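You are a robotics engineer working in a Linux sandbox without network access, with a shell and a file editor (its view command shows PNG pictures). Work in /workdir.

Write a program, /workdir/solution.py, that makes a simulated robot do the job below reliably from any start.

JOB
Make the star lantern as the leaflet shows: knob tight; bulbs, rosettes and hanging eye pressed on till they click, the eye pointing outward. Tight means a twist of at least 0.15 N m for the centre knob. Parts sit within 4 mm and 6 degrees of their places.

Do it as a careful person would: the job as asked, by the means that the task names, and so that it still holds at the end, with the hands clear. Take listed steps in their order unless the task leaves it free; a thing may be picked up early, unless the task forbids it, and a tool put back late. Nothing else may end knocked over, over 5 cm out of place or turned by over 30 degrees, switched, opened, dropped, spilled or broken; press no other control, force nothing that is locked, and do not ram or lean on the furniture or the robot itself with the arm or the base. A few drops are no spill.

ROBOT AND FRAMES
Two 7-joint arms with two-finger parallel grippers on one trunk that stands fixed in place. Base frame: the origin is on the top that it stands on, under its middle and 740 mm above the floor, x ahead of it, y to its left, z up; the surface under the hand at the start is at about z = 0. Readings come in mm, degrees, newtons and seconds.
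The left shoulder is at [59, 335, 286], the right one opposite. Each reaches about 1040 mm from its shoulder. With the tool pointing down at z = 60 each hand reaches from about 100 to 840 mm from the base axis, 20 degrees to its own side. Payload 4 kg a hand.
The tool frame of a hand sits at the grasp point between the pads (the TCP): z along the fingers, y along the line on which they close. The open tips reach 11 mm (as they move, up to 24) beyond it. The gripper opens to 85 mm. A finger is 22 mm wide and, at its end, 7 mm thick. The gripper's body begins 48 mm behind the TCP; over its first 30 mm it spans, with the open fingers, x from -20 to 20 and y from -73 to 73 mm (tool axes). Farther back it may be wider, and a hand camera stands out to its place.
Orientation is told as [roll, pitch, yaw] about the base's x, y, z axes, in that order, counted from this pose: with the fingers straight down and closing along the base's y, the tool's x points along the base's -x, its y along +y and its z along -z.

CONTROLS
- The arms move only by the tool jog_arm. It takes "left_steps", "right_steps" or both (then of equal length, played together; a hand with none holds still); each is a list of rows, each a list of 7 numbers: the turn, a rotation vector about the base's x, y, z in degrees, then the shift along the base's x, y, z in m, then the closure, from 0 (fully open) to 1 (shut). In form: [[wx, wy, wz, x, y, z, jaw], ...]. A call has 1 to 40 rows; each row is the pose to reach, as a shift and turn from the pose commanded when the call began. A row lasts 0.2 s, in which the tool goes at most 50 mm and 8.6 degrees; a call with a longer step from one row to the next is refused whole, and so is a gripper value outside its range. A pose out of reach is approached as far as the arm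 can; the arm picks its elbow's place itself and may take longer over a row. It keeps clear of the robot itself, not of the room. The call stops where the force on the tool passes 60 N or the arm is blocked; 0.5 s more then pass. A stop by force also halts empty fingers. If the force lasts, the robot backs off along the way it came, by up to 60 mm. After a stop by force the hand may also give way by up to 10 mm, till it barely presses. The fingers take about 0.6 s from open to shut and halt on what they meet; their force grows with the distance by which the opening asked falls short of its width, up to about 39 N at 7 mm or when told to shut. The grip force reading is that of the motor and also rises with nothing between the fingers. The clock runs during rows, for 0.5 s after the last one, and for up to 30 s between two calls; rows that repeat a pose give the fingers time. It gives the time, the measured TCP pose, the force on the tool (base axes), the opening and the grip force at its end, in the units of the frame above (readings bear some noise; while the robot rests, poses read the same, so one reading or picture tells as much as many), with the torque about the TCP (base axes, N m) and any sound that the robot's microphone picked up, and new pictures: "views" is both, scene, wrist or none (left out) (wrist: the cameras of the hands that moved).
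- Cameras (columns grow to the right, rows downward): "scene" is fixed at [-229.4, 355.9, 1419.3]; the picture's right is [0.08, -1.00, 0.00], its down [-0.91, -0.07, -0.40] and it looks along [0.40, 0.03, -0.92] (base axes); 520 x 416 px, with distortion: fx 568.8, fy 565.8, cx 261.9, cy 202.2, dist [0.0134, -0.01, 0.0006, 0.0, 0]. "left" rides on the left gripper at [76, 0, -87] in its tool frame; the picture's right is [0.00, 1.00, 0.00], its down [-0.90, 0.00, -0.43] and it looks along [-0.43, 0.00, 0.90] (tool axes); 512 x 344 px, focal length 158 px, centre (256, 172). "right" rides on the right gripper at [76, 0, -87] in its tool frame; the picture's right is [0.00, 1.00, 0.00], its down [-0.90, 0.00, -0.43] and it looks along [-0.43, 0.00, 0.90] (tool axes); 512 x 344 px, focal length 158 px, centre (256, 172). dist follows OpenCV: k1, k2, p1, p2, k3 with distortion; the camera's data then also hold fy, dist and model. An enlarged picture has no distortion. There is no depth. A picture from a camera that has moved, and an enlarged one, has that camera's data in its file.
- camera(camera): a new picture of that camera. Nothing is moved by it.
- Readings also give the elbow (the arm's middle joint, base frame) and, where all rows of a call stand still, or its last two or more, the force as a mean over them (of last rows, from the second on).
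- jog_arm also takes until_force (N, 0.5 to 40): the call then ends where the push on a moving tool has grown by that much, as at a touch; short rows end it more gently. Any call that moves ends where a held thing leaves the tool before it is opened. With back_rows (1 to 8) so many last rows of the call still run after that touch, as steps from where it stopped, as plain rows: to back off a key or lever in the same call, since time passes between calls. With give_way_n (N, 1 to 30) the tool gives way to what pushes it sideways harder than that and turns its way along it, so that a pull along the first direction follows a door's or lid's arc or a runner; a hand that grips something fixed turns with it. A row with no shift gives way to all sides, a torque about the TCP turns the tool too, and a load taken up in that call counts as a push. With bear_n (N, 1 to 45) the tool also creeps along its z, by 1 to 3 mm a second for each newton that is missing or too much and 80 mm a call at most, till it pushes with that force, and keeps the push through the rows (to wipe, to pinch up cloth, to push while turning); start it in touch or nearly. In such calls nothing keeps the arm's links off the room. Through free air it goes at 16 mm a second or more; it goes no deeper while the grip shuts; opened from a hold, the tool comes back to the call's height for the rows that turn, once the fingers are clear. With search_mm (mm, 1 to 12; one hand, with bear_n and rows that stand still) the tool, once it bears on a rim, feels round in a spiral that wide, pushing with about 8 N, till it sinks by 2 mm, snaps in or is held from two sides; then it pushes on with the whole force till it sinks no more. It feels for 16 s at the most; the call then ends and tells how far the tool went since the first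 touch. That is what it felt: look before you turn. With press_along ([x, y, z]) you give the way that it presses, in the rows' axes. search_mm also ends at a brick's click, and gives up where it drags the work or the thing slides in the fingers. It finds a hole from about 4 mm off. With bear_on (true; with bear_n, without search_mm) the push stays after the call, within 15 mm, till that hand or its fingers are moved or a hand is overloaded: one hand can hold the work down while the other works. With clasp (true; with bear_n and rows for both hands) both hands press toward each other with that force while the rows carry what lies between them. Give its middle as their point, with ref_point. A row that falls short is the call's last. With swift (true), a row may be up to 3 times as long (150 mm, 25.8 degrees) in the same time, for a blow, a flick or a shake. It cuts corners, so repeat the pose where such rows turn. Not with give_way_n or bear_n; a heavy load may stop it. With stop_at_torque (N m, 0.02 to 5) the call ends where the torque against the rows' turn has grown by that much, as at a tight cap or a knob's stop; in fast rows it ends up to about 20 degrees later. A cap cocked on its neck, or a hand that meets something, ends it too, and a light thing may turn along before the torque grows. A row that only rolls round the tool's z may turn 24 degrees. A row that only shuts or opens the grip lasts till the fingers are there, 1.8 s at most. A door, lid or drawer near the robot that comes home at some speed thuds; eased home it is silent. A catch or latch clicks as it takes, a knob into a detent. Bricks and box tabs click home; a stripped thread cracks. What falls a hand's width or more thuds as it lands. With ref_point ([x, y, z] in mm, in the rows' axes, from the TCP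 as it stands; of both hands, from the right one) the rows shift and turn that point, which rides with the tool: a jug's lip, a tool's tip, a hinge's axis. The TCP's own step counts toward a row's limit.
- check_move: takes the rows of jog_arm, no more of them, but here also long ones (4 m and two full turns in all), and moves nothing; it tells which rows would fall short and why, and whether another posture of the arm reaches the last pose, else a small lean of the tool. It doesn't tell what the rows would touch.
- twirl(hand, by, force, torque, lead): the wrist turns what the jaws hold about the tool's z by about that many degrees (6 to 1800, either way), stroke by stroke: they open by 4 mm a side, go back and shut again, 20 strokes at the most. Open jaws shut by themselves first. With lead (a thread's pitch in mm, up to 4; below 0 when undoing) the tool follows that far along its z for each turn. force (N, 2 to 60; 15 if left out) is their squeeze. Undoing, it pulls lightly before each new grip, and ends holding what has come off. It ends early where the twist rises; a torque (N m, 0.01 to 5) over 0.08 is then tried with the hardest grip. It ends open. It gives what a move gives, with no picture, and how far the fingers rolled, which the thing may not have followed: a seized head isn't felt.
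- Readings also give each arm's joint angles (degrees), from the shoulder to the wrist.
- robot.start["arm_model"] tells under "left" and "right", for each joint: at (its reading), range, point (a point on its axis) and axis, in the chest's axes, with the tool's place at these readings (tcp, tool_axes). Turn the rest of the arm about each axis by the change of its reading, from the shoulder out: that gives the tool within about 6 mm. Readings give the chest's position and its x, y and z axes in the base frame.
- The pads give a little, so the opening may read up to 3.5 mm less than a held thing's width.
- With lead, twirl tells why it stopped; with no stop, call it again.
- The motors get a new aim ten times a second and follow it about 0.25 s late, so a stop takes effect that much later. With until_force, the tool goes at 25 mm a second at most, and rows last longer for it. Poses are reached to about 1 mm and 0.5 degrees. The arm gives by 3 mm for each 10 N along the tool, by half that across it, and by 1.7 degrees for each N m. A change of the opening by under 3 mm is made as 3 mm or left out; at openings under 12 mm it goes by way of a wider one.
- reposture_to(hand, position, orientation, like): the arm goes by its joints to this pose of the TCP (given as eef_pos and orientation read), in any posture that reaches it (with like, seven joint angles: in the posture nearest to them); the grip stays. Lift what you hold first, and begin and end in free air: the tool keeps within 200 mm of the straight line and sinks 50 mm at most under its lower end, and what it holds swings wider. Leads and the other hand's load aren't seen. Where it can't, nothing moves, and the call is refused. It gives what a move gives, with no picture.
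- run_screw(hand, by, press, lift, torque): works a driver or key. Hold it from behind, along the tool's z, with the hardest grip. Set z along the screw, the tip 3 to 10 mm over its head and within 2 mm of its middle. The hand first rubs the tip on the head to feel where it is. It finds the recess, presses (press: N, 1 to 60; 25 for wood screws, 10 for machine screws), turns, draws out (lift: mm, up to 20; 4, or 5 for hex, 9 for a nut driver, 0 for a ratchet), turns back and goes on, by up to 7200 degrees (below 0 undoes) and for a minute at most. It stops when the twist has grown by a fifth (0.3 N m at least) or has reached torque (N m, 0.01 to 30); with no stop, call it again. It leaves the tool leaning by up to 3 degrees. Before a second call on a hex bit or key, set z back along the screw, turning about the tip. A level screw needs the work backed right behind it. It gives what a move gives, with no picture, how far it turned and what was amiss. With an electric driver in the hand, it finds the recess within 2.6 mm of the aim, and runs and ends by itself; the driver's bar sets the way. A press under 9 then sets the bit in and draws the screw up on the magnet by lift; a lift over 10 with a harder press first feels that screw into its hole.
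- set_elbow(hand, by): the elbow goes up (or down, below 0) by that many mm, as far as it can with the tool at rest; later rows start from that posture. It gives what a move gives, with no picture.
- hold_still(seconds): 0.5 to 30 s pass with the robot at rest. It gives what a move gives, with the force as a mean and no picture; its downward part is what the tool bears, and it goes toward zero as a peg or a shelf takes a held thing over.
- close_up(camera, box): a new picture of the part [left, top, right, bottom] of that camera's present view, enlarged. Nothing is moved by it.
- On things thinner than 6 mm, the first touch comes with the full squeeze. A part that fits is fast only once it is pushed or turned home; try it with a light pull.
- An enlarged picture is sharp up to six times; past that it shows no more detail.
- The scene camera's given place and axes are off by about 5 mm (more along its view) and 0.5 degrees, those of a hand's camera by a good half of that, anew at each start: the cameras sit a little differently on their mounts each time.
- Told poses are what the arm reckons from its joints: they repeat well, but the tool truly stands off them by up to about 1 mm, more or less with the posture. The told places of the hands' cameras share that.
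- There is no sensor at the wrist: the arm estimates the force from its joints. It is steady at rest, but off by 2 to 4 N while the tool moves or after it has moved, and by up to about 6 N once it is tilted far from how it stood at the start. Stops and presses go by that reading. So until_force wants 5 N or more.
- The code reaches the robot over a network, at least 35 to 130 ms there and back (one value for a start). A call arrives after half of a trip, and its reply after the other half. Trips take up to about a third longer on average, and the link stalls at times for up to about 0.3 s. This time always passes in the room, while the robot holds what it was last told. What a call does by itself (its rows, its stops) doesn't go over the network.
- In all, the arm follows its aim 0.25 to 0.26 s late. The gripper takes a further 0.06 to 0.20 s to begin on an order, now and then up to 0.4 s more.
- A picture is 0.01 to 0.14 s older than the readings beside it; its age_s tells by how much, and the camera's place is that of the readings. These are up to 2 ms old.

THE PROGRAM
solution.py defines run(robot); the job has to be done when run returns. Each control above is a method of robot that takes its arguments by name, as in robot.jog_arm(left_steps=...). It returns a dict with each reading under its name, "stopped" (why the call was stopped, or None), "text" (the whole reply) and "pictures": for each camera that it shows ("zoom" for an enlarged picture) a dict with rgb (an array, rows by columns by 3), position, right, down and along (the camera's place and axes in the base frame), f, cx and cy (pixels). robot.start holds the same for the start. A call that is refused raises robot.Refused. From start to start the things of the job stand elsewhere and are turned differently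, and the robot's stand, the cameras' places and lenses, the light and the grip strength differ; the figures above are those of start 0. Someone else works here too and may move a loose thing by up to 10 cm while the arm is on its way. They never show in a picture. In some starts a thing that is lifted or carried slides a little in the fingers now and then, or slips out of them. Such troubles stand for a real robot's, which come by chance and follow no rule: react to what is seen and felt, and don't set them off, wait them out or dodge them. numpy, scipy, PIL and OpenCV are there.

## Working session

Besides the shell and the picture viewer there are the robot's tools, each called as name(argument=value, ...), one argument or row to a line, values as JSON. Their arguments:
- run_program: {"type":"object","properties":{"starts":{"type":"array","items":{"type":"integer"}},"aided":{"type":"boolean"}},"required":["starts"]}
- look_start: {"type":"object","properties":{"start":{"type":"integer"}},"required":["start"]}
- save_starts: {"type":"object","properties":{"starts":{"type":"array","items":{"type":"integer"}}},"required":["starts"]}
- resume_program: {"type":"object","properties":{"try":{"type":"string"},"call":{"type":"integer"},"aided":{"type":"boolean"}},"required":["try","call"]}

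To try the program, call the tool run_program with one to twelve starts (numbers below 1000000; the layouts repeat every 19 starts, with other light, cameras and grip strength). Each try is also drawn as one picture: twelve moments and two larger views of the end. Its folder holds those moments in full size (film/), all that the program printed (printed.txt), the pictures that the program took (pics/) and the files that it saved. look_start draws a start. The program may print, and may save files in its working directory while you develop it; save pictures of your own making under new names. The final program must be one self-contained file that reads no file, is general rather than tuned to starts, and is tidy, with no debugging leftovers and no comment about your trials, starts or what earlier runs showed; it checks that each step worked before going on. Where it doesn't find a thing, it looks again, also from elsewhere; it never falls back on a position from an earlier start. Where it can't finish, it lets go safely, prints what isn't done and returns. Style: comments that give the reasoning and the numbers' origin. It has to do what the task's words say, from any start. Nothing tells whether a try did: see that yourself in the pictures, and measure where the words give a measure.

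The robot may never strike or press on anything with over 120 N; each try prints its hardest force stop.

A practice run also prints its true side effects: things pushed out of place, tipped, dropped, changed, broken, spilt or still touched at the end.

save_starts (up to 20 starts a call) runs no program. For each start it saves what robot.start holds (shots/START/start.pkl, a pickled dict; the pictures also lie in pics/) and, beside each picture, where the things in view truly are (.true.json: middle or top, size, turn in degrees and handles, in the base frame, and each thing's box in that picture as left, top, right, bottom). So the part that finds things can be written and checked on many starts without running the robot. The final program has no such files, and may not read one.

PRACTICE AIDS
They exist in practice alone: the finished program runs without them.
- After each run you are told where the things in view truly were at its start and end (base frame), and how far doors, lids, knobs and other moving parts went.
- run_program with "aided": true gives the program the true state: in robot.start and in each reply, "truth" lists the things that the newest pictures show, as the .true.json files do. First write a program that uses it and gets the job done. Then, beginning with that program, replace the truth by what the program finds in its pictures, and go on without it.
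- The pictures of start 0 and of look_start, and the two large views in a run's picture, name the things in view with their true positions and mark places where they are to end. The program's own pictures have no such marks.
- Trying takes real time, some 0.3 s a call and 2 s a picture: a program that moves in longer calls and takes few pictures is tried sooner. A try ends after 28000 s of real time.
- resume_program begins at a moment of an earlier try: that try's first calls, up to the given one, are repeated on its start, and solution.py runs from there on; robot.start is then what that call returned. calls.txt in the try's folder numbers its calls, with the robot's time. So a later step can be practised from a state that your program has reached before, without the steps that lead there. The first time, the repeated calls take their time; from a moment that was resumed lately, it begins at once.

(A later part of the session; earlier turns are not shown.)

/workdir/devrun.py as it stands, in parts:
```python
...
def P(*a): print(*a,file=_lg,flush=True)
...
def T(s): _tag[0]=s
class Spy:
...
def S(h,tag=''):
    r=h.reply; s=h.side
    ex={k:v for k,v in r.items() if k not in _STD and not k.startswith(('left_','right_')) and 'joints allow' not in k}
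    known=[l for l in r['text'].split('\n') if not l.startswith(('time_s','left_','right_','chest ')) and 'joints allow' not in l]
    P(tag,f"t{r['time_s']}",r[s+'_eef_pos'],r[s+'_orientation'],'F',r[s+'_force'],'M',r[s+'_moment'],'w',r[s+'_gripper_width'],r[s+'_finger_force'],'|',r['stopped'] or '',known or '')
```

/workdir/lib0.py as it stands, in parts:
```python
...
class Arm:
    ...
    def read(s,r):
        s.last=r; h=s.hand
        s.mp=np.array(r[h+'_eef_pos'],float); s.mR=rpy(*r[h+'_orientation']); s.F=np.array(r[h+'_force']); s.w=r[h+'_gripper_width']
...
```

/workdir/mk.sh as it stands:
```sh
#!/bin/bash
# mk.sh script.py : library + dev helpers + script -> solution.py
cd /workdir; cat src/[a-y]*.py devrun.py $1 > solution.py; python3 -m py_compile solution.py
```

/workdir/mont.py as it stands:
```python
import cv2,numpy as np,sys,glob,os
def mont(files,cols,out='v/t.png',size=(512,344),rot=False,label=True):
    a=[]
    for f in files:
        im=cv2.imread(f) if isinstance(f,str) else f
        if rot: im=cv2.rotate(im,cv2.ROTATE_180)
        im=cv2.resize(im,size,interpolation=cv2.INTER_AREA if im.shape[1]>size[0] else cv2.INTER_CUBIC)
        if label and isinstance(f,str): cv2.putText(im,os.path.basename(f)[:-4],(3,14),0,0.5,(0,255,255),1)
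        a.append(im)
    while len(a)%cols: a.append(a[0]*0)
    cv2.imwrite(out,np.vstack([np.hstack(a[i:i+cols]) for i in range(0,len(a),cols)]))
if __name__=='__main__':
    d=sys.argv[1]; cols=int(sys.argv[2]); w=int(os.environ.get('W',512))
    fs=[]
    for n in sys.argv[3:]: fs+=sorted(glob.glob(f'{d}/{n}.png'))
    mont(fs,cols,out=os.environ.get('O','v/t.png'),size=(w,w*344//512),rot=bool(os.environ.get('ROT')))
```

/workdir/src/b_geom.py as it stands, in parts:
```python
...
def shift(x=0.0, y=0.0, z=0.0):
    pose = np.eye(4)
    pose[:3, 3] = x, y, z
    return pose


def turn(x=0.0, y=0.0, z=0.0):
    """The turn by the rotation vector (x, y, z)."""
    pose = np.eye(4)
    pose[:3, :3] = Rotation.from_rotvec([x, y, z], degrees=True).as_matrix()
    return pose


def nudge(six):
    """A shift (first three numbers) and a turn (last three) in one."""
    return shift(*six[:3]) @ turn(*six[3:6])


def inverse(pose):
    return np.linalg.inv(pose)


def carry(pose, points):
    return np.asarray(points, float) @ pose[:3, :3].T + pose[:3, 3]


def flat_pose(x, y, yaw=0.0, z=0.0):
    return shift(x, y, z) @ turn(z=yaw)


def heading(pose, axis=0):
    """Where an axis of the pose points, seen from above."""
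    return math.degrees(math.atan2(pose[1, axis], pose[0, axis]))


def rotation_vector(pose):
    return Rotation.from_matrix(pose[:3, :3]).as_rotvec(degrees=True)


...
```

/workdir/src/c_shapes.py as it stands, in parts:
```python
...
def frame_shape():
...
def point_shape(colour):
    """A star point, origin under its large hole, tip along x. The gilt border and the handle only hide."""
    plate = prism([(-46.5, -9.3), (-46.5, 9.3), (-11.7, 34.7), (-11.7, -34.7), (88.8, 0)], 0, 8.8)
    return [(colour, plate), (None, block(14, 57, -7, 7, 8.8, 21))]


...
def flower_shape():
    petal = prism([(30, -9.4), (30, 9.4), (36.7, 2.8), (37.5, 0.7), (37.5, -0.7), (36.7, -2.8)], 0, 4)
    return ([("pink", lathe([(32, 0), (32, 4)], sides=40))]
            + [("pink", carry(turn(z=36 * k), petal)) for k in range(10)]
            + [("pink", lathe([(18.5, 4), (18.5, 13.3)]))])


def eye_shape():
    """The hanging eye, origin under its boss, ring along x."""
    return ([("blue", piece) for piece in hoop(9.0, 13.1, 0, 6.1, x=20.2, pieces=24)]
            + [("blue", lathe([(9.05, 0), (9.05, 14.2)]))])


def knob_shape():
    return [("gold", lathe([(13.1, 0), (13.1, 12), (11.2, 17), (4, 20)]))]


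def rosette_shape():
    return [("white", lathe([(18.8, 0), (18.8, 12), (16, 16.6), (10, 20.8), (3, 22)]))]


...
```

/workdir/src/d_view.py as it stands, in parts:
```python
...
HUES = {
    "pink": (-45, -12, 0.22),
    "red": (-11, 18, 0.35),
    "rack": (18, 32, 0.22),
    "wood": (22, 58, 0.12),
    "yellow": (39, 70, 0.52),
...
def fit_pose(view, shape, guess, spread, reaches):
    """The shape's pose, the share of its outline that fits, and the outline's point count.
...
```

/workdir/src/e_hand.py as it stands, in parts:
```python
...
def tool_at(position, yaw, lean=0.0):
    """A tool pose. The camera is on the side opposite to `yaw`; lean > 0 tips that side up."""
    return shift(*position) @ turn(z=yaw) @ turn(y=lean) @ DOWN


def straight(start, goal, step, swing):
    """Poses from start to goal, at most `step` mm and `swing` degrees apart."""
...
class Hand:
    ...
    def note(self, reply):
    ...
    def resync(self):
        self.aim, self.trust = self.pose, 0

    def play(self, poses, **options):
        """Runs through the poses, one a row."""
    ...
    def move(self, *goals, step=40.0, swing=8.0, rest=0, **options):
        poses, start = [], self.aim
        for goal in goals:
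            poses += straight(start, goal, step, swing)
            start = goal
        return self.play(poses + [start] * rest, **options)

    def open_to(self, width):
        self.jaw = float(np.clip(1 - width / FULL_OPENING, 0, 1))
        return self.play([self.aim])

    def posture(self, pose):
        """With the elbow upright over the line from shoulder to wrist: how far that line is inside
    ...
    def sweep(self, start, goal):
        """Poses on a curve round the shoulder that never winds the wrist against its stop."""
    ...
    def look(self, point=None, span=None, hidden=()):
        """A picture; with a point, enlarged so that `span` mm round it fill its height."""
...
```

View /workdir/v/t.png

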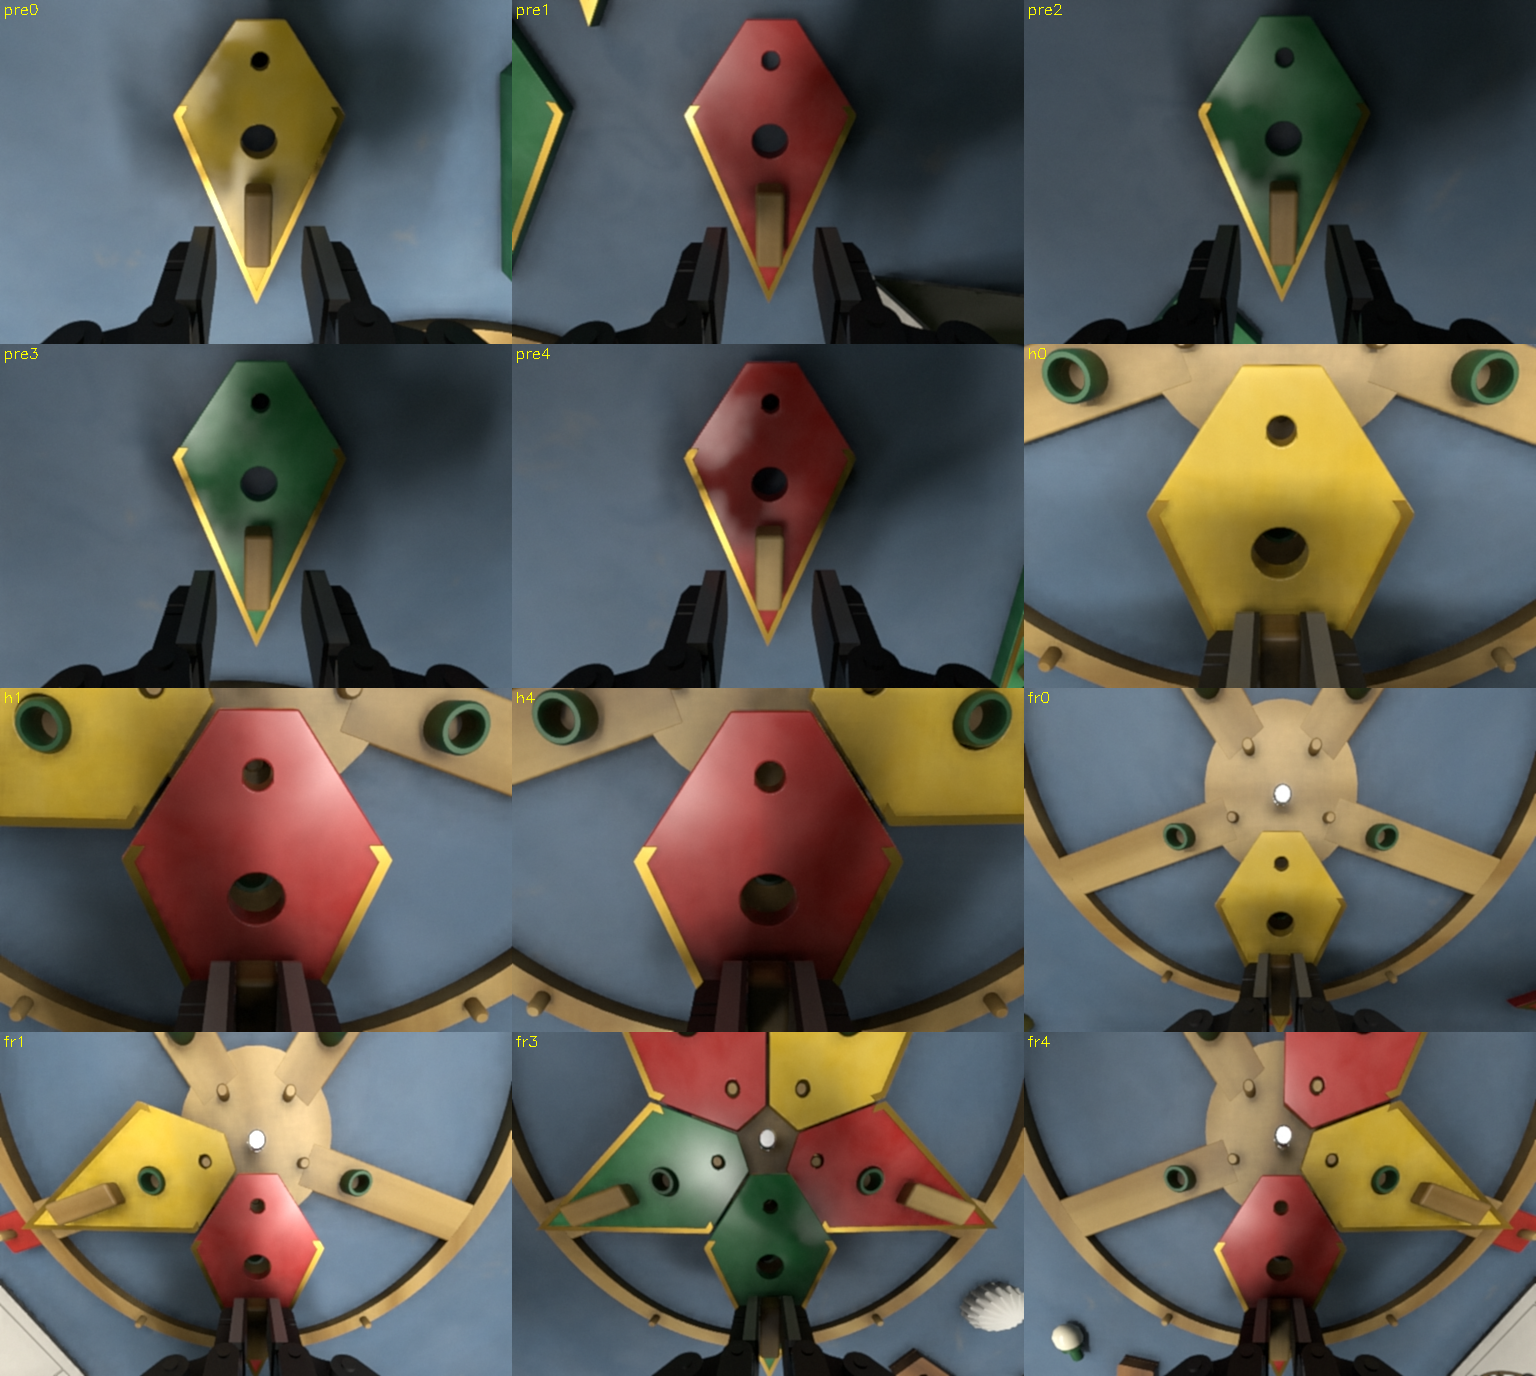

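```bash
cd /workdir
cat > ex2.py <<'EOF'
ML=nudge([-3.29,-1.72,0.08,0.09,0.16,-0.07]); MR=nudge([-1.18,-0.3,2.08,0.02,0.14,0.08])
HUES['yellow']=(30,75,.15)
def go(h,goal,z=110):
    up=h.aim.copy(); up[2,3]=max(up[2,3],z); over=goal.copy(); over[2,3]=max(z,goal[2,3])
    h.play(straight(h.aim,up,40,8)+h.sweep(up,over)+straight(over,goal,40,8)+[goal])
    P('   go',h.side,h.joints,'nom',np.array(h.posture(goal)),'err',h.pose[:3,3]-goal[:3,3],h.reply['stopped'] or '')
def run(robot):
    s0=_pk.load(open('/workdir/shots/15/start.pkl','rb'))
    P(robot.start.keys())
    robot=Spy(robot); robot.start={**robot.start,'pictures':s0['pictures'],'arm_model':s0['arm_model']}
    now=robot.start; robot.start=s0
    L=Hand(robot,'left'); R=Hand(robot,'right'); L.mount=ML; R.mount=MR
    for h in (L,R): h.note(now); h.resync()
    F=flat_pose(395.3,-39.4,.25)
    placed=[(cc,carry(turn(z=72*k)@shift(60.8,0,7.9),b)) for k,c in enumerate(['yellow','red','green','green','red']) for cc,b in point_shape(c)]
    def refit(F,hidden,tag):
        T(tag); v=R.look(None,None,hidden)
        F,s,n=fit_pose(v,frame_shape()+placed,F,[3,3,.3,.05,.05,1],(3,1.5,1)); P('frame',F[:3,3],heading(F),s,n); return F
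    def fetch(name,sh,X,grip,w,span):
        R.jaw=1-(w+18)/85
        go(R,shift(z=35)@X@grip); T(name+'0'); v=R.look(carry(X,[0,0,8]),span)
        X,s,n=fit_pose(v,sh,X,[5,5,.01,.01,.01,5 if name in'ef' else .01],(4,2,1)); P(name,X[:3,3],heading(X),s,n)
        R.move(X@grip,step=15,rest=1); T(name+'1'); R.look(carry(X,[0,0,8]),span); R.open_to(0); S(R,'shut')
        held=inverse(R.pose)@X
        R.move(shift(z=30)@R.aim); T(name+'2'); v=R.look(carry(R.pose@held,[0,0,8]),span)
        p,s,n=fit_pose(v,sh,R.pose@held,[2,2,.5,.5,1,3 if name in 'ef' else .01],(3,1.5,1)); h=inverse(R.pose)@p
        P('held',held[:3,3],h[:3,3],rotation_vector(inverse(held)@h),s,n)
        return h
    def put(name,sh,held,seat,F,above,span):
        goal=lambda dz: F@shift(z=dz)@seat@inverse(held)
        at=lambda: P('   at',(inverse(F@seat)@R.pose@held)[:3,3])
        go(R,goal(above+8)); F=refit(F,[carry(R.pose@held,b) for _,b in sh],name+'3')
        T(name+'4'); R.look(carry(F@seat,[0,0,5]),span)
        R.move(goal(above+3),rest=1); R.move(goal(-2),step=1.5,until_force=6); S(R,'down'); at()
        T(name+'5'); R.look(carry(F@seat,[0,0,5]),span)
        return F,at
    # flower
    sh=flower_shape(); held=fetch('f',sh,flat_pose(630.5,-466,-105+108),tool_at([0,0,28.5],0),37,110)
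    F,at=put('f',sh,held,shift(z=16.7)@turn(z=0),F,30,110)
    R.play([R.aim]*2,bear_n=8,search_mm=4); S(R,'search'); at()
    R.open_to(50); R.move(shift(z=30)@R.aim); T('f6'); R.look(carry(F,[0,0,30]),80)
    P('calls',robot.n)
    # rosette
    sh=rosette_shape(); held=fetch('r',sh,flat_pose(494,-295,0),tool_at([0,0,25.5],0),38,80)
    F,at=put('r',sh,held,turn(z=-108)@shift(148,0,7.9)@turn(z=108),F,10,80)
    R.play([R.aim]*2,bear_n=6,search_mm=4); S(R,'search'); at()
    for f in (10,15,20,25):
        R.play([R.aim]*4,bear_n=f); S(R,f'bear{f}'); at()
    R.open_to(52); R.move(shift(z=30)@R.aim); T('r6'); R.look(carry(F,[-45,-140,10]),80)
    P('calls',robot.n)
    # eye
    sh=eye_shape(); held=fetch('e',sh,flat_pose(498,-437,-9),tool_at([-3,0,26.5],0),18,70)
    F,at=put('e',sh,held,shift(167.2,0,7.7),F,10,70)
    R.play([R.aim]*2,bear_n=6,search_mm=4); S(R,'search'); at()
    for f in (10,15,20,25):
        R.play([R.aim]*4,bear_n=f); S(R,f'bear{f}'); at()
    R.open_to(32); R.move(shift(z=30)@R.aim); T('e6'); R.look(carry(F,[175,0,10]),70)
    P('calls',robot.n)
    # knob
    sh=knob_shape(); held=fetch('k',sh,flat_pose(573,-280,0),tool_at([0,0,26.5],0),26,70)
    F,at=put('k',sh,held,shift(z=30),F,18,70)
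    P('calls',robot.n)
    R.play([R.aim]*2,bear_n=5,search_mm=4); S(R,'search'); at(); T('k6'); R.look(carry(F,[0,0,35]),70)
    P('calls',robot.n)
    for i in range(4):
        R.note(robot.twirl(hand='right',by=360,lead=1.5,torque=0.25)); R.resync(); S(R,'twirl'); at(); T(f'k7{i}'); R.look(carry(F,[0,0,35]),70)
        F=refit(F,[],f'k8{i}')
EOF
./mk.sh ex2.py
```

```text
(no output)
```

resume_program(
  try="008_start15",
  call=84,
)

```text
start 15: the program ran to its end; ended at 428 s after 89 calls; force stops 0; side effects: none; picture: runs/009_start15/film.png
truly, at the start (base frame, mm): yellow star point middle [284.0, 196.0, 11.0], turned -89.0 degrees; red star point middle [536.0, 226.0, 11.0], turned -80.0 degrees; green star point middle [460.0, 344.0, 11.0], turned -90.0 degrees; green star point middle [414.0, 212.0, 11.0], turned -91.0 degrees; red star point middle [304.0, 354.0, 11.0], turned -74.0 degrees; centre flower middle [630.0, -466.0, 7.0], turned -105.0 degrees; fairy bulb middle [147.0, -219.0, 9.0], turned 46.0 degrees; fairy bulb middle [276.0, -231.0, 9.0], turned -71.0 degrees; fairy bulb middle [633.0, -362.0, 9.0], turned -29.0 degrees; fairy bulb middle [201.0, -310.0, 9.0], turned -1.0 degrees; fairy bulb middle [274.0, -353.0, 9.0], turned 129.0 degrees; white rosette middle [196.0, -379.0, 11.0], turned -48.0 degrees; white rosette middle [494.0, -295.0, 11.0], turned 125.0 degrees; white rosette middle [389.0, -372.0, 11.0], turned -28.0 degrees; white rosette middle [696.0, -334.0, 11.0], turned 166.0 degrees; white rosette middle [410.0, -246.0, 11.0], turned -139.0 degrees
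truly, at the end (base frame, mm): yellow star point middle [468.0, -48.0, 18.0], turned -1.0 degrees; red star point middle [413.0, 29.0, 18.0], turned 70.0 degrees; green star point middle [322.0, 2.0, 18.0], turned 143.0 degrees; green star point middle [321.0, -93.0, 18.0], turned -145.0 degrees; red star point middle [411.0, -123.0, 18.0], turned -72.0 degrees; centre flower middle [387.0, -46.0, 23.0], turned -112.0 degrees; fairy bulb middle [147.0, -219.0, 9.0], turned 46.0 degrees; fairy bulb middle [276.0, -231.0, 9.0], turned -71.0 degrees; fairy bulb middle [337.0, -81.0, 26.0], turned -90.0 degrees; fairy bulb middle [201.0, -310.0, 9.0], turned -1.0 degrees; fairy bulb middle [274.0, -353.0, 9.0], turned 129.0 degrees; white rosette middle [196.0, -379.0, 11.0], turned -48.0 degrees; white rosette middle [339.0, -184.0, 19.0], turned 124.0 degrees; white rosette middle [389.0, -372.0, 11.0], turned -28.0 degrees; white rosette middle [696.0, -334.0, 11.0], turned 166.0 degrees; white rosette middle [410.0, -246.0, 11.0], turned -139.0 degrees
```

```bash
cd /workdir && cut -c1-420 runs/009_start15/log.txt; python3 mont.py runs/009_start15 4 'f[0-6]' 'r[0-6]' 'e[0-6]'; O=v/u.png W=400 python3 mont.py runs/009_start15 4 'k*'
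```

```text
dict_keys(['stopped', 'text', 'time_s', 'left_eef_pos', 'left_orientation', 'left_force', 'left_moment', 'left_gripper_width', 'left_finger_force', 'left_joint angles', 'left_elbow', 'right_eef_pos', 'right_orientation', 'right_force', 'right_moment', 'right_gripper_width', 'right_finger_force', 'right_joint angles', 'right_elbow', "right joints allow a turn about the tool's z of", 'chest position', 'chest axes', 'pi
   go right [ -14.1   51.1   -1.2   73.     1.1   56.1 -164.3] nom [140.68  55.85 164.08] err [0.1 0.7 0.3] 
f [ 631.53 -466.28    0.  ] 3.3031894493246328 0.8525179856115108 278
shut t170.1 [631.5, -466.1, 28.8] [-0.1, -0.1, 3.1] F [-0.8, 1.4, 0.4] M [-0.18, -0.17, -0.02] w 35.9 26.0 |  
held [ 0.03 -0.13 28.8 ] [-0.46  0.17 28.7 ] [-0.03  0.15 -0.1 ] 0.6502732240437158 183
   go right [  0.6  62.4 -76.1 103.3  65.1  72.   83.6] nom [ 216.81   40.78 -138.93] err [-0.12 -0.17 -0.3 ] 
frame [395.52 -38.96   0.24] -0.45987967153649906 0.551829268292683 656
down t187.6 [395.7, -38.9, 59.6] [-0.2, -0.4, -0.5] F [-1.7, -0.1, 1.3] M [0.08, -0.18, -0.04] w 35.9 26.2 | stopped in row 17 (right hand): the force on the tool changed by as much as was asked; the commanded pose now lies on the row's line, as far along as the tool got ["stopped in row 17 (right hand): the force on the tool changed by as much as was asked; the commanded pose now lies on the row's line, as far along
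   at [ 0.84  0.13 13.97]
search t191.7 [396.6, -40.2, 46.3] [0.0, 0.0, -0.5] F [-1.7, 0.3, 1.9] M [0.05, -0.3, -0.08] w 35.6 25.7 | stopped in row 2 (right hand): it sank and bears again, or is held from two sides; the commanded pose is now the measured one ['the right tool went since the first touch: [0.9, -1.5, -13.0]', 'stopped in row 2 (right hand): it sank and bears again, or is held from two sides; the commanded pose is now the measure
   at [ 1.55 -1.06  0.66]
calls 18
   go right [-36.7  66.8 -77.7 106.   70.1  72.5 116.3] nom [ 203.29   36.43 -174.83] err [-0.6 -0.2 -0.5] 
r [ 496.16 -294.14    0.  ] 1.1785253845149912e-06 0.3815028901734104 173
shut t200.3 [496.0, -294.4, 25.2] [0.2, -0.1, 0.1] F [-1.0, 0.2, 1.9] M [0.18, -0.22, 0.03] w 35.6 26.0 |  
held [-0.11  0.17 25.2 ] [ 0.03  0.51 25.16] [ 0.   -0.05 -0.  ] 0.46153846153846156 104
   go right [-18.7  59.4 -75.6 126.9  71.6  61.5  80.1] nom [  94.32   22.39 -151.82] err [0.14 0.05 0.  ] 
frame [396.26 -36.35   0.31] 0.15262318267404268 0.6685082872928176 543
down t208.1 [351.2, -177.9, 34.5] [0.1, 0.0, 0.1] F [-0.9, 0.9, 1.4] M [-0.03, -0.14, -0.04] w 35.6 25.9 | stopped in row 10 (right hand): the force on the tool changed by as much as was asked; the commanded pose now lies on the row's line, as far along as the tool got ["stopped in row 10 (right hand): the force on the tool changed by as much as was asked; the commanded pose now lies on the row's line, as far along a
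   at [ 0.27 -0.12  1.12]
search t225.5 [351.9, -178.1, 34.2] [0.2, -0.1, 0.3] F [-2.3, 0.7, 5.5] M [0.16, -0.25, -0.03] w 35.6 25.7 |  ['the right tool went since the first touch: [0.8, -0.4, 0.0]']
   at [ 1.01 -0.28  0.82]
bear10 t226.9 [351.9, -178.1, 34.2] [0.2, -0.1, 0.3] F [-2.8, 0.2, 8.6] M [0.15, -0.24, -0.02] w 35.6 25.6 |  
   at [ 1.01 -0.28  0.82]
bear15 t228.3 [351.9, -178.1, 34.1] [0.1, -0.1, 0.3] F [-3.5, -0.5, 14.2] M [0.14, -0.21, -0.02] w 35.6 26.1 |  
   at [ 1.01 -0.32  0.72]
bear20 t229.8 [351.7, -178.0, 33.3] [0.1, -0.2, 0.4] F [-3.9, -0.7, 19.4] M [0.09, -0.14, 0.06] w 35.6 26.2 |  ['heard: snap']
   at [ 0.85 -0.22 -0.08]
bear25 t231.3 [352.0, -178.2, 30.4] [0.1, -0.2, 0.4] F [-3.2, -1.7, 21.8] M [0.0, -0.13, 0.2] w 35.6 25.6 |  
   at [ 1.15 -0.42 -2.98]
calls 39
   go right [  -2.2   38.2   17.5  105.4  -17.2   39.1 -159.4] nom [214.27  37.84 175.88] err [-0.14 -0.07 -1.  ] 
e [ 498.88 -437.56    0.  ] -8.622270055480728 0.9068100358422939 279
shut t248.5 [496.1, -436.9, 26.8] [0.1, 0.1, -8.5] F [-0.2, 0.7, 0.9] M [0.03, -0.02, 0.02] w 18.1 25.8 |  
held [-2.9  -0.29 26.79] [-2.98  0.56 26.75] [-0.01 -0.35 -0.25] 0.7288135593220338 118
   go right [  3.4  68.1 -63.5  73.5  60.1  73.4 113.1] nom [ 143.45   54.72 -149.91] err [-0.09 -0.17 -0.38] 
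frame [396.85 -40.62   0.46] 0.212613565266182 0.613905325443787 676
down t264.5 [561.2, -40.4, 44.1] [-0.2, 0.3, 0.3] F [-0.8, -0.4, 0.0] M [0.09, -0.04, 0.13] w 18.1 25.7 | stopped in row 6 (right hand): the force on the tool changed by as much as was asked; the commanded pose now lies on the row's line, as far along as the tool got ["stopped in row 6 (right hand): the force on the tool changed by as much as was asked; the commanded pose now lies on the row's line, as far along as t
   at [-0.    0.08  9.17]
search t268.7 [560.2, -43.3, 36.1] [0.2, 0.4, 0.8] F [-0.4, 0.4, 1.5] M [0.06, 0.02, 0.01] w 18.1 25.9 | stopped in row 2 (right hand): it sank and bears again, or is held from two sides; the commanded pose is now the measured one ['the right tool went since the first touch: [-1.0, -2.6, -7.8]', 'stopped in row 2 (right hand): it sank and bears again, or is held from two sides; the commanded pose is now the measured 
   at [-1.07 -2.61  1.17]
bear10 t270.2 [560.3, -43.1, 35.9] [0.2, 0.3, 0.8] F [-3.3, -1.7, 11.2] M [0.01, 0.09, 0.01] w 18.1 25.5 |  
   at [-0.92 -2.41  0.97]
bear15 t271.6 [560.3, -43.1, 35.8] [0.2, 0.3, 0.8] F [-4.6, -2.4, 14.6] M [-0.02, 0.1, 0.01] w 18.1 25.8 |  
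   at [-0.92 -2.41  0.87]
bear20 t273.1 [560.2, -43.4, 34.8] [0.1, 0.3, 0.8] F [-6.1, -3.2, 18.1] M [-0.12, 0.05, 0.02] w 18.1 25.8 |  ['heard: snap']
   at [-1.02 -2.75 -0.13]
bear25 t274.5 [561.3, -43.3, 31.5] [0.1, 0.1, 0.7] F [-5.0, -4.5, 21.5] M [-0.1, 0.14, -0.06] w 18.1 25.2 |  
   at [ 0.17 -2.66 -3.42]
calls 62
   go right [-27.5  63.8 -66.3  88.9  61.1  69.4 129.9] nom [ 209.67   46.13 -173.97] err [0.1 0.4 0.2] 
k [ 573.98 -279.83   -0.  ] 1.0261670146195864e-06 0.547945205479452 146
shut t283.1 [574.2, -280.0, 26.7] [-0.2, 0.4, -0.2] F [-0.5, 0.7, -0.7] M [-0.02, -0.13, -0.01] w 26.7 26.1 |  
held [ 0.03  0.26 26.7 ] [-0.53  1.11 26.72] [-0.01  0.    0.  ] 0.8444444444444444 90
   go right [  2.7  55.1 -65.9 103.2  56.9  62.9  90.3] nom [ 219.72   41.64 -139.25] err [-0.5  -0.16 -0.19] 
frame [397.39 -40.34   0.48] 0.11539257967683932 0.43948126801152737 694
down t291.8 [397.5, -41.0, 64.1] [-0.1, 0.4, 0.1] F [-0.7, 1.0, 0.8] M [-0.07, -0.29, -0.09] w 26.7 25.8 | stopped in row 13 (right hand): the force on the tool changed by as much as was asked; the commanded pose now lies on the row's line, as far along as the tool got ["stopped in row 13 (right hand): the force on the tool changed by as much as was asked; the commanded pose now lies on the row's line, as far along a
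   at [0.46 0.4  6.89]
calls 75
search t306.8 [390.2, -46.3, 62.8] [-0.3, -0.2, -0.1] F [1.9, -3.3, 5.1] M [0.13, -0.09, 0.02] w 26.7 26.4 |  ['the right tool went since the first touch: [-7.2, -5.5, -1.3]']
   at [-6.57 -4.98  5.6 ]
calls 77
twirl t329.4 [389.0, -46.5, 61.6] [-0.3, 0.0, 179.9] F [-0.6, 0.3, 0.6] M [0.14, -0.13, 0.01] w 40.8 0.2 |  ['fingers rolled: 360.0', 'strokes: 3']
   at [-8.94 -7.12  4.39]
frame [396.49 -41.58   0.45] -0.15076356452923106 0.12719891745602166 739
twirl t362.2 [388.6, -46.7, 60.6] [-0.2, -0.5, -179.7] F [-1.3, 0.9, -0.4] M [-0.03, -0.18, -0.02] w 40.8 0.0 |  ['fingers rolled: 360.0', 'strokes: 4']
   at [-9.56 -7.37  3.4 ]
frame [395.17 -42.45   0.44] -0.3186005539911429 0.1375515818431912 727
twirl t395.0 [387.5, -46.5, 60.1] [-0.3, -0.7, -179.7] F [-1.2, 0.8, 0.6] M [0.1, -0.26, -0.04] w 40.8 0.0 |  ['fingers rolled: 360.0', 'strokes: 4']
   at [-10.76  -7.12   2.9 ]
frame [392.91 -43.72   0.41] -0.4997010458313496 0.18716577540106952 748
twirl t427.9 [387.5, -46.5, 58.8] [-0.1, -0.6, -180.0] F [-0.3, 1.7, 0.7] M [-0.14, -0.02, -0.16] w 40.0 0.0 |  ['fingers rolled: 360.0', 'strokes: 4']
   at [-10.72  -7.21   1.6 ]
frame [389.52 -46.51   0.32] -0.6617853764986711 0.4527027027027027 740
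```

View /workdir/v/t.png

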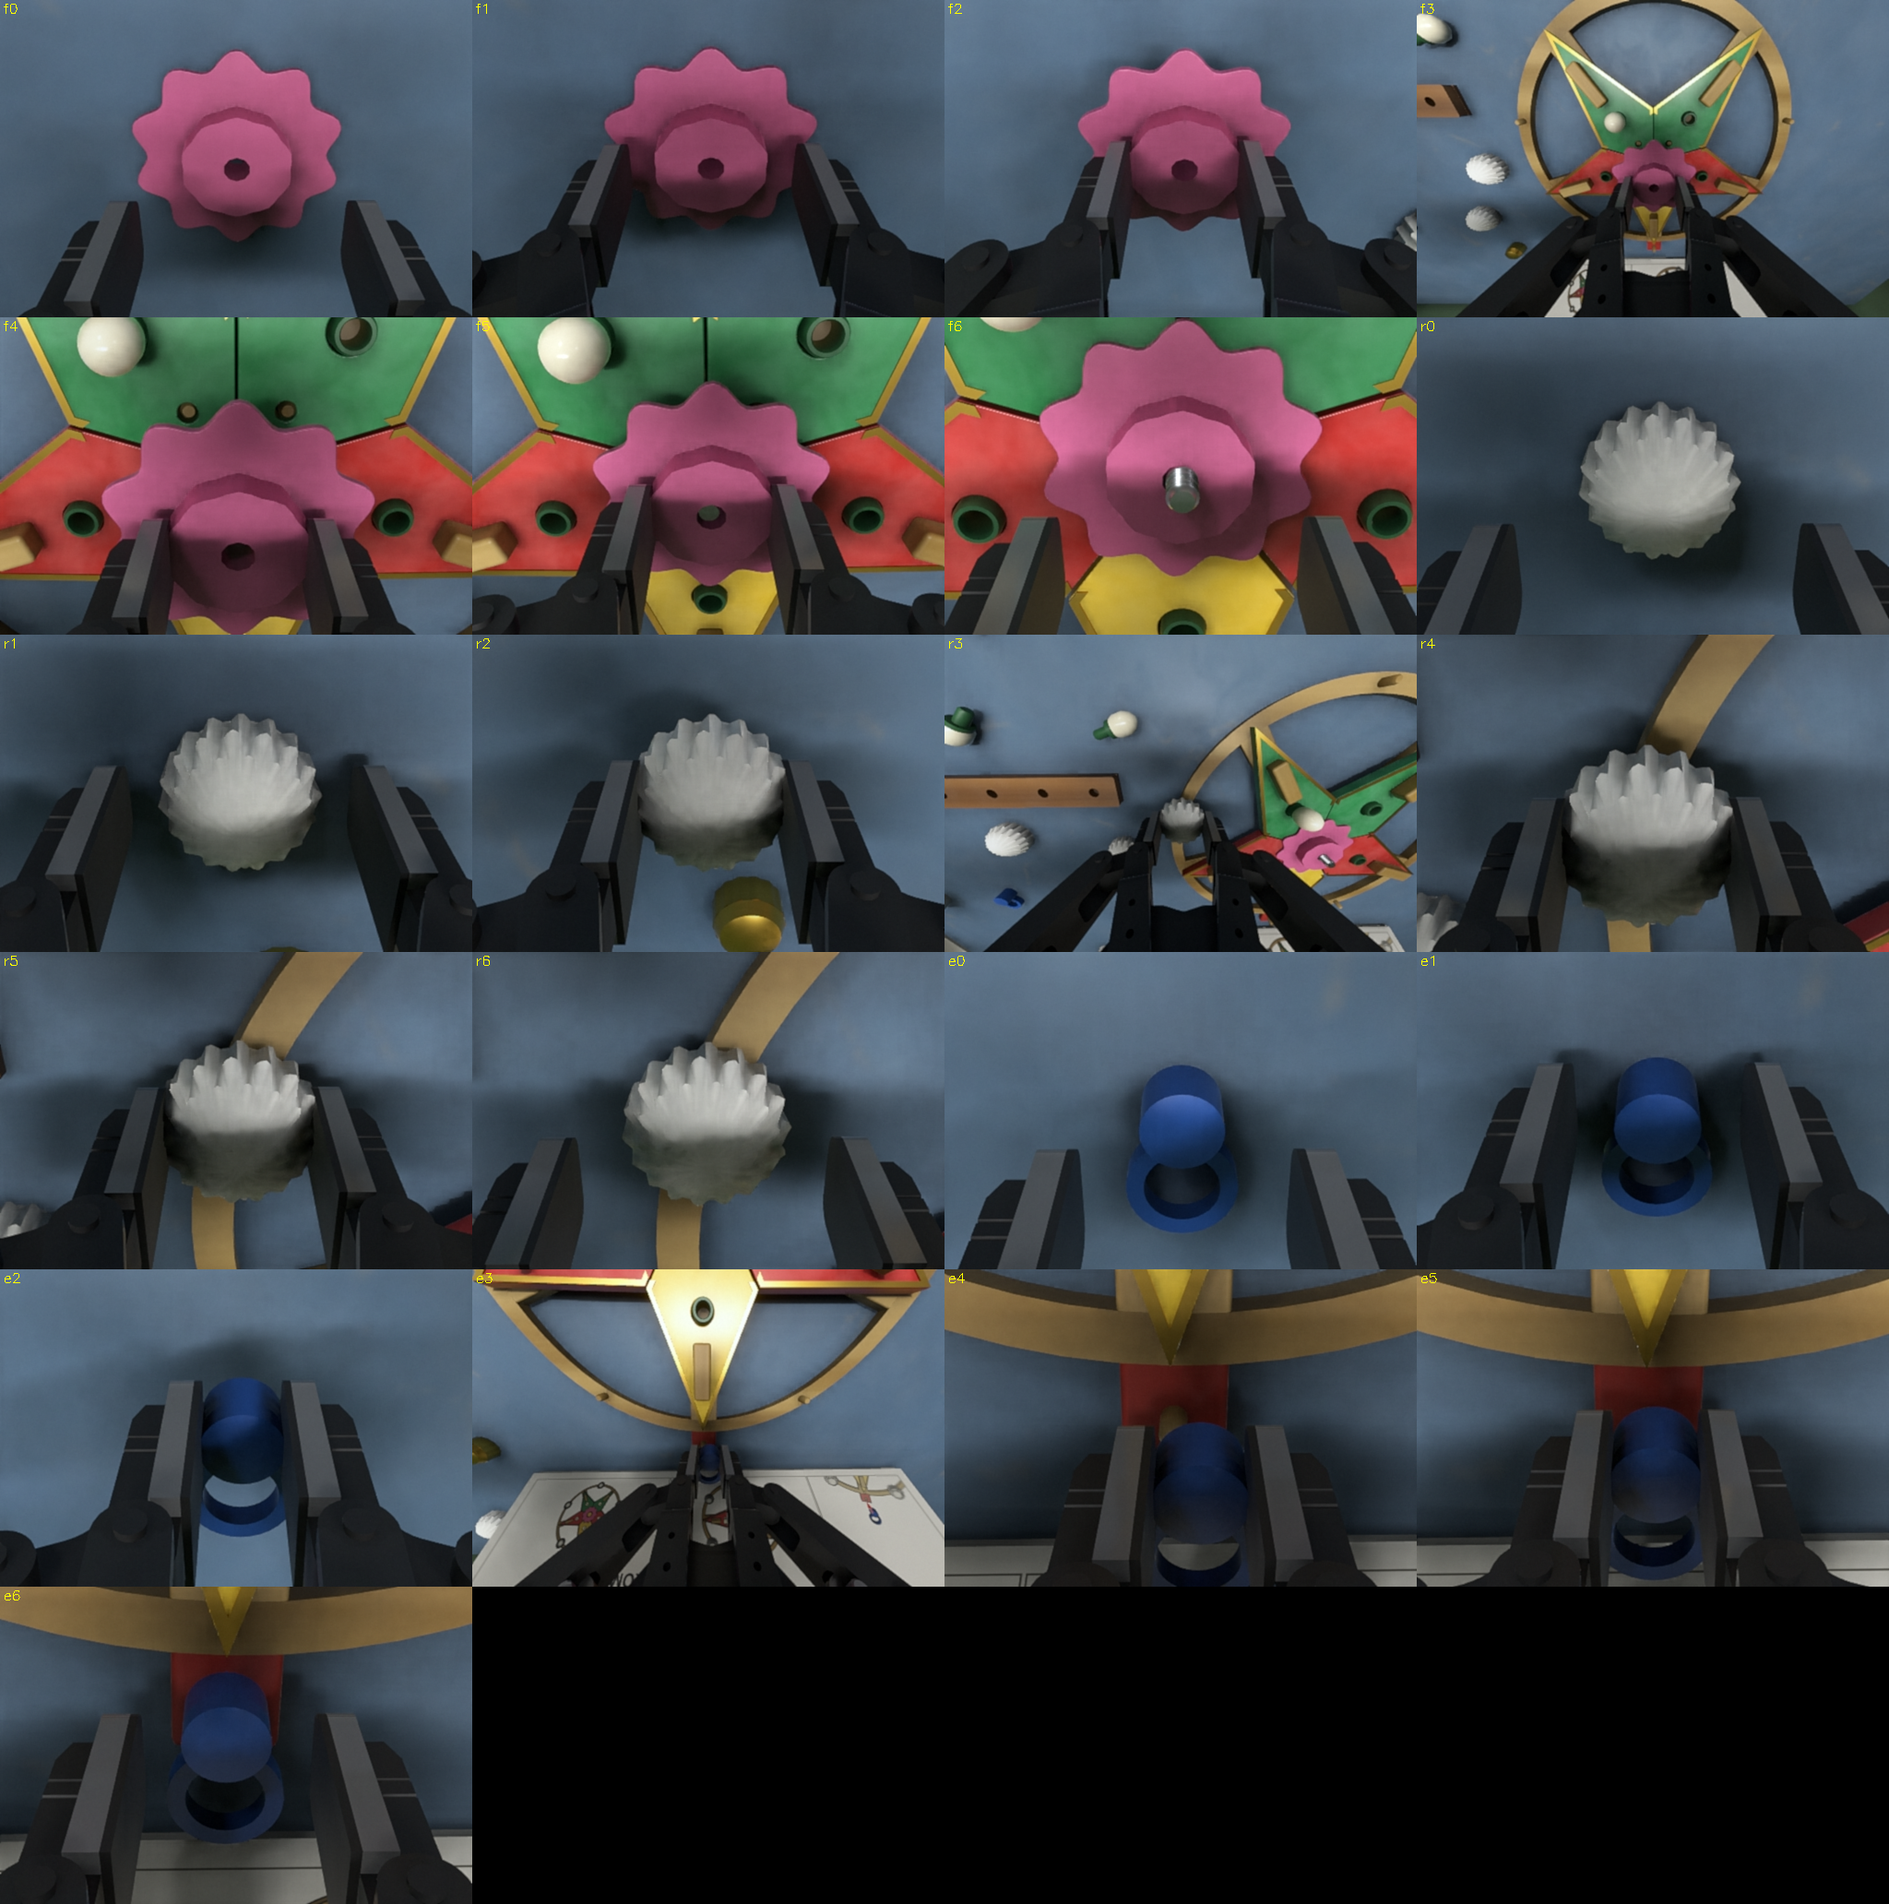

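View /workdir/v/u.png

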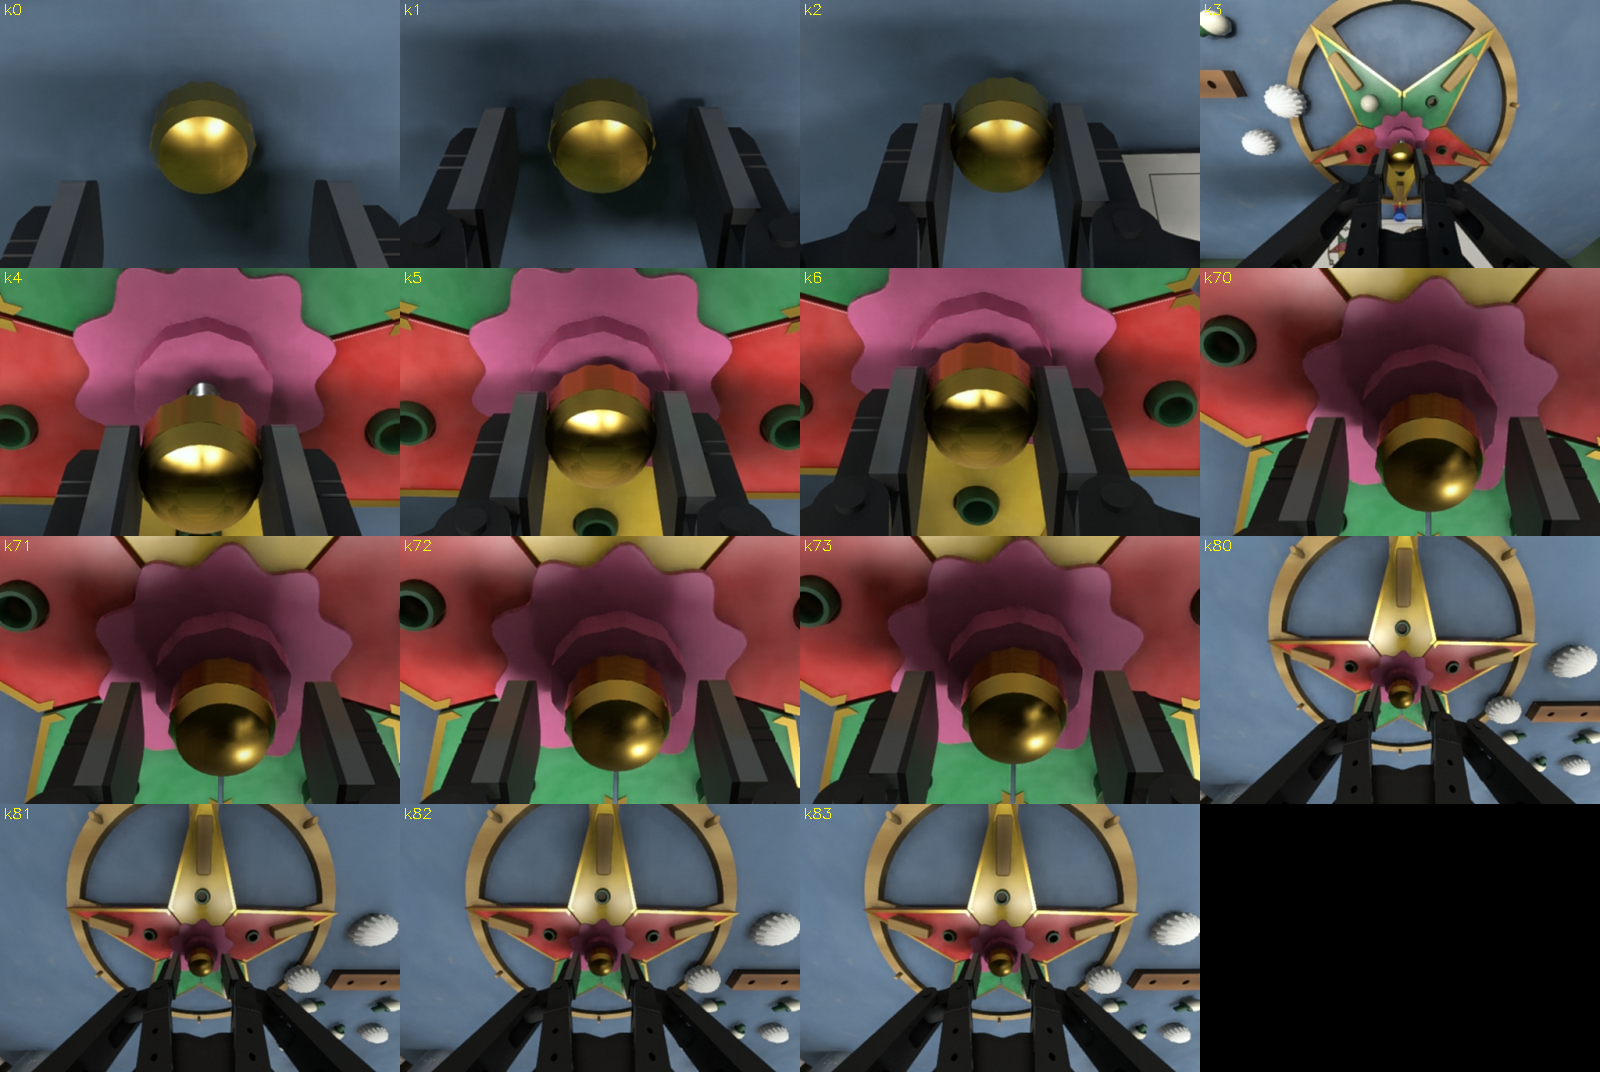

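```bash
cd /workdir
tail -5 runs/009_start15/calls.txt; sed -n 80,90p runs/009_start15/calls.txt
python3 - <<'EOF'
s=open('/workdir/ex2.py').read()
head=s[:s.index("    # flower")]
open('/workdir/exhead.py','w').write(head)
open('/workdir/ex3.py','w').write(head+'''
    F=flat_pose(387,-46,-1)
    for i in range(4):
        R.note(robot.twirl(hand='right',by=360,lead=1.5,torque=0.25)); R.resync(); S(R,'twirl'); P({k:v for k,v in R.reply.items() if not k.startswith(('left_','right_')) and k!='text'}); T(f'k7{i}'); R.look(carry(F,[0,0,35]),70)
        F=refit(F,[],f'k8{i}')
        if R.reply['stopped']: break
''')
EOF
./mk.sh ex3.py
```

```text
169 395.1 s close_up
170 395.3 s camera
171 427.9 s twirl
172 428.0 s close_up
173 428.3 s camera
80 153.7 s jog_arm
81 155.1 s jog_arm
82 156.6 s jog_arm
83 158.0 s jog_arm
84 158.8 s jog_arm
85 167.1 s jog_arm
86 167.2 s close_up
87 168.7 s jog_arm
88 168.8 s close_up
89 170.1 s jog_arm
90 170.9 s jog_arm
```

resume_program(
  try="009_start15",
  call=171,
)

```text
start 15: the program ran to its end; ended at 510 s after 9 calls; force stops 0; side effects: none; picture: runs/010_start15/film.png
truly, at the start (base frame, mm): yellow star point middle [284.0, 196.0, 11.0], turned -89.0 degrees; red star point middle [536.0, 226.0, 11.0], turned -80.0 degrees; green star point middle [460.0, 344.0, 11.0], turned -90.0 degrees; green star point middle [414.0, 212.0, 11.0], turned -91.0 degrees; red star point middle [304.0, 354.0, 11.0], turned -74.0 degrees; centre flower middle [630.0, -466.0, 7.0], turned -105.0 degrees; fairy bulb middle [147.0, -219.0, 9.0], turned 46.0 degrees; fairy bulb middle [276.0, -231.0, 9.0], turned -71.0 degrees; fairy bulb middle [633.0, -362.0, 9.0], turned -29.0 degrees; fairy bulb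 middle [201.0, -310.0, 9.0], turned -1.0 degrees; fairy bulb middle [274.0, -353.0, 9.0], turned 129.0 degrees; white rosette middle [196.0, -379.0, 11.0], turned -48.0 degrees; white rosette middle [494.0, -295.0, 11.0], turned 125.0 degrees; white rosette middle [389.0, -372.0, 11.0], turned -28.0 degrees; white rosette middle [696.0, -334.0, 11.0], turned 166.0 degrees; white rosette middle [410.0, -246.0, 11.0], turned -139.0 degrees
truly, at the end (base frame, mm): yellow star point middle [467.0, -48.0, 18.0], turned -1.0 degrees; red star point middle [412.0, 30.0, 18.0], turned 70.0 degrees; green star point middle [321.0, 2.0, 18.0], turned 143.0 degrees; green star point middle [319.0, -92.0, 19.0], turned -145.0 degrees; red star point middle [410.0, -123.0, 18.0], turned -73.0 degrees; centre flower middle [386.0, -46.0, 23.0], turned -112.0 degrees; fairy bulb middle [147.0, -219.0, 9.0], turned 46.0 degrees; fairy bulb middle [276.0, -231.0, 9.0], turned -71.0 degrees; fairy bulb middle [336.0, -80.0, 26.0], turned -90.0 degrees; fairy bulb middle [201.0, -310.0, 9.0], turned -1.0 degrees; fairy bulb middle [274.0, -353.0, 9.0], turned 129.0 degrees; white rosette middle [196.0, -379.0, 11.0], turned -48.0 degrees; white rosette middle [338.0, -184.0, 19.0], turned 124.0 degrees; white rosette middle [389.0, -372.0, 11.0], turned -28.0 degrees; white rosette middle [696.0, -334.0, 11.0], turned 166.0 degrees; white rosette middle [410.0, -246.0, 11.0], turned -139.0 degrees
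```

```bash
cd /workdir && cut -c1-700 runs/010_start15/log.txt | tail -n +2; W=400 python3 mont.py runs/010_start15 4 'k*'
```

```text
twirl t460.1 [387.0, -46.4, 57.6] [-0.3, -0.8, 180.0] F [-1.0, 0.4, -0.2] M [-0.08, -0.23, -0.02] w 39.7 0.0 |  ['fingers rolled: 360.0', 'strokes: 4']
{'stopped': None, 'time_s': 460.1, 'chest position': [-0.1, 0.1, 285.8], 'chest axes': [[1.0, 0.0, 0.0], [0.0, 1.0, 0.0], [0.0, 0.0, 1.0]], 'fingers rolled': 360.0, 'strokes': 4, 'pictures': {}}
frame [386.72 -46.53   0.3 ] -0.8397274316749369 0.625 736
twirl t492.9 [386.4, -46.3, 56.9] [-0.1, -0.9, -179.9] F [0.1, -0.4, 0.5] M [0.0, 0.02, -0.04] w 38.3 0.0 |  ['fingers rolled: 360.0', 'strokes: 4']
{'stopped': None, 'time_s': 492.9, 'chest position': [-0.1, 0.1, 285.8], 'chest axes': [[1.0, 0.0, 0.0], [0.0, 1.0, 0.0], [0.0, 0.0, 1.0]], 'fingers rolled': 360.0, 'strokes': 4, 'pictures': {}}
frame [386.01 -46.28   0.4 ] -0.9841633868108647 0.6232876712328768 730
twirl t509.2 [386.0, -46.2, 57.1] [-0.1, -1.0, 178.7] F [-0.5, 0.2, -0.2] M [0.05, -0.02, -0.02] w 38.3 0.0 | the twist at the wrist rose to the torque asked for ['fingers rolled: 61.0', 'strokes: 2', 'stopped: the twist at the wrist rose to the torque asked for']
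{'stopped': 'the twist at the wrist rose to the torque asked for', 'time_s': 509.2, 'chest position': [-0.1, 0.1, 285.8], 'chest axes': [[1.0, 0.0, 0.0], [0.0, 1.0, 0.0], [0.0, 0.0, 1.0]], 'fingers rolled': 61.0, 'strokes': 2, 'pictures': {}}
frame [385.96 -46.27   0.47] -1.0277577865359966 0.6181318681318682 728
```

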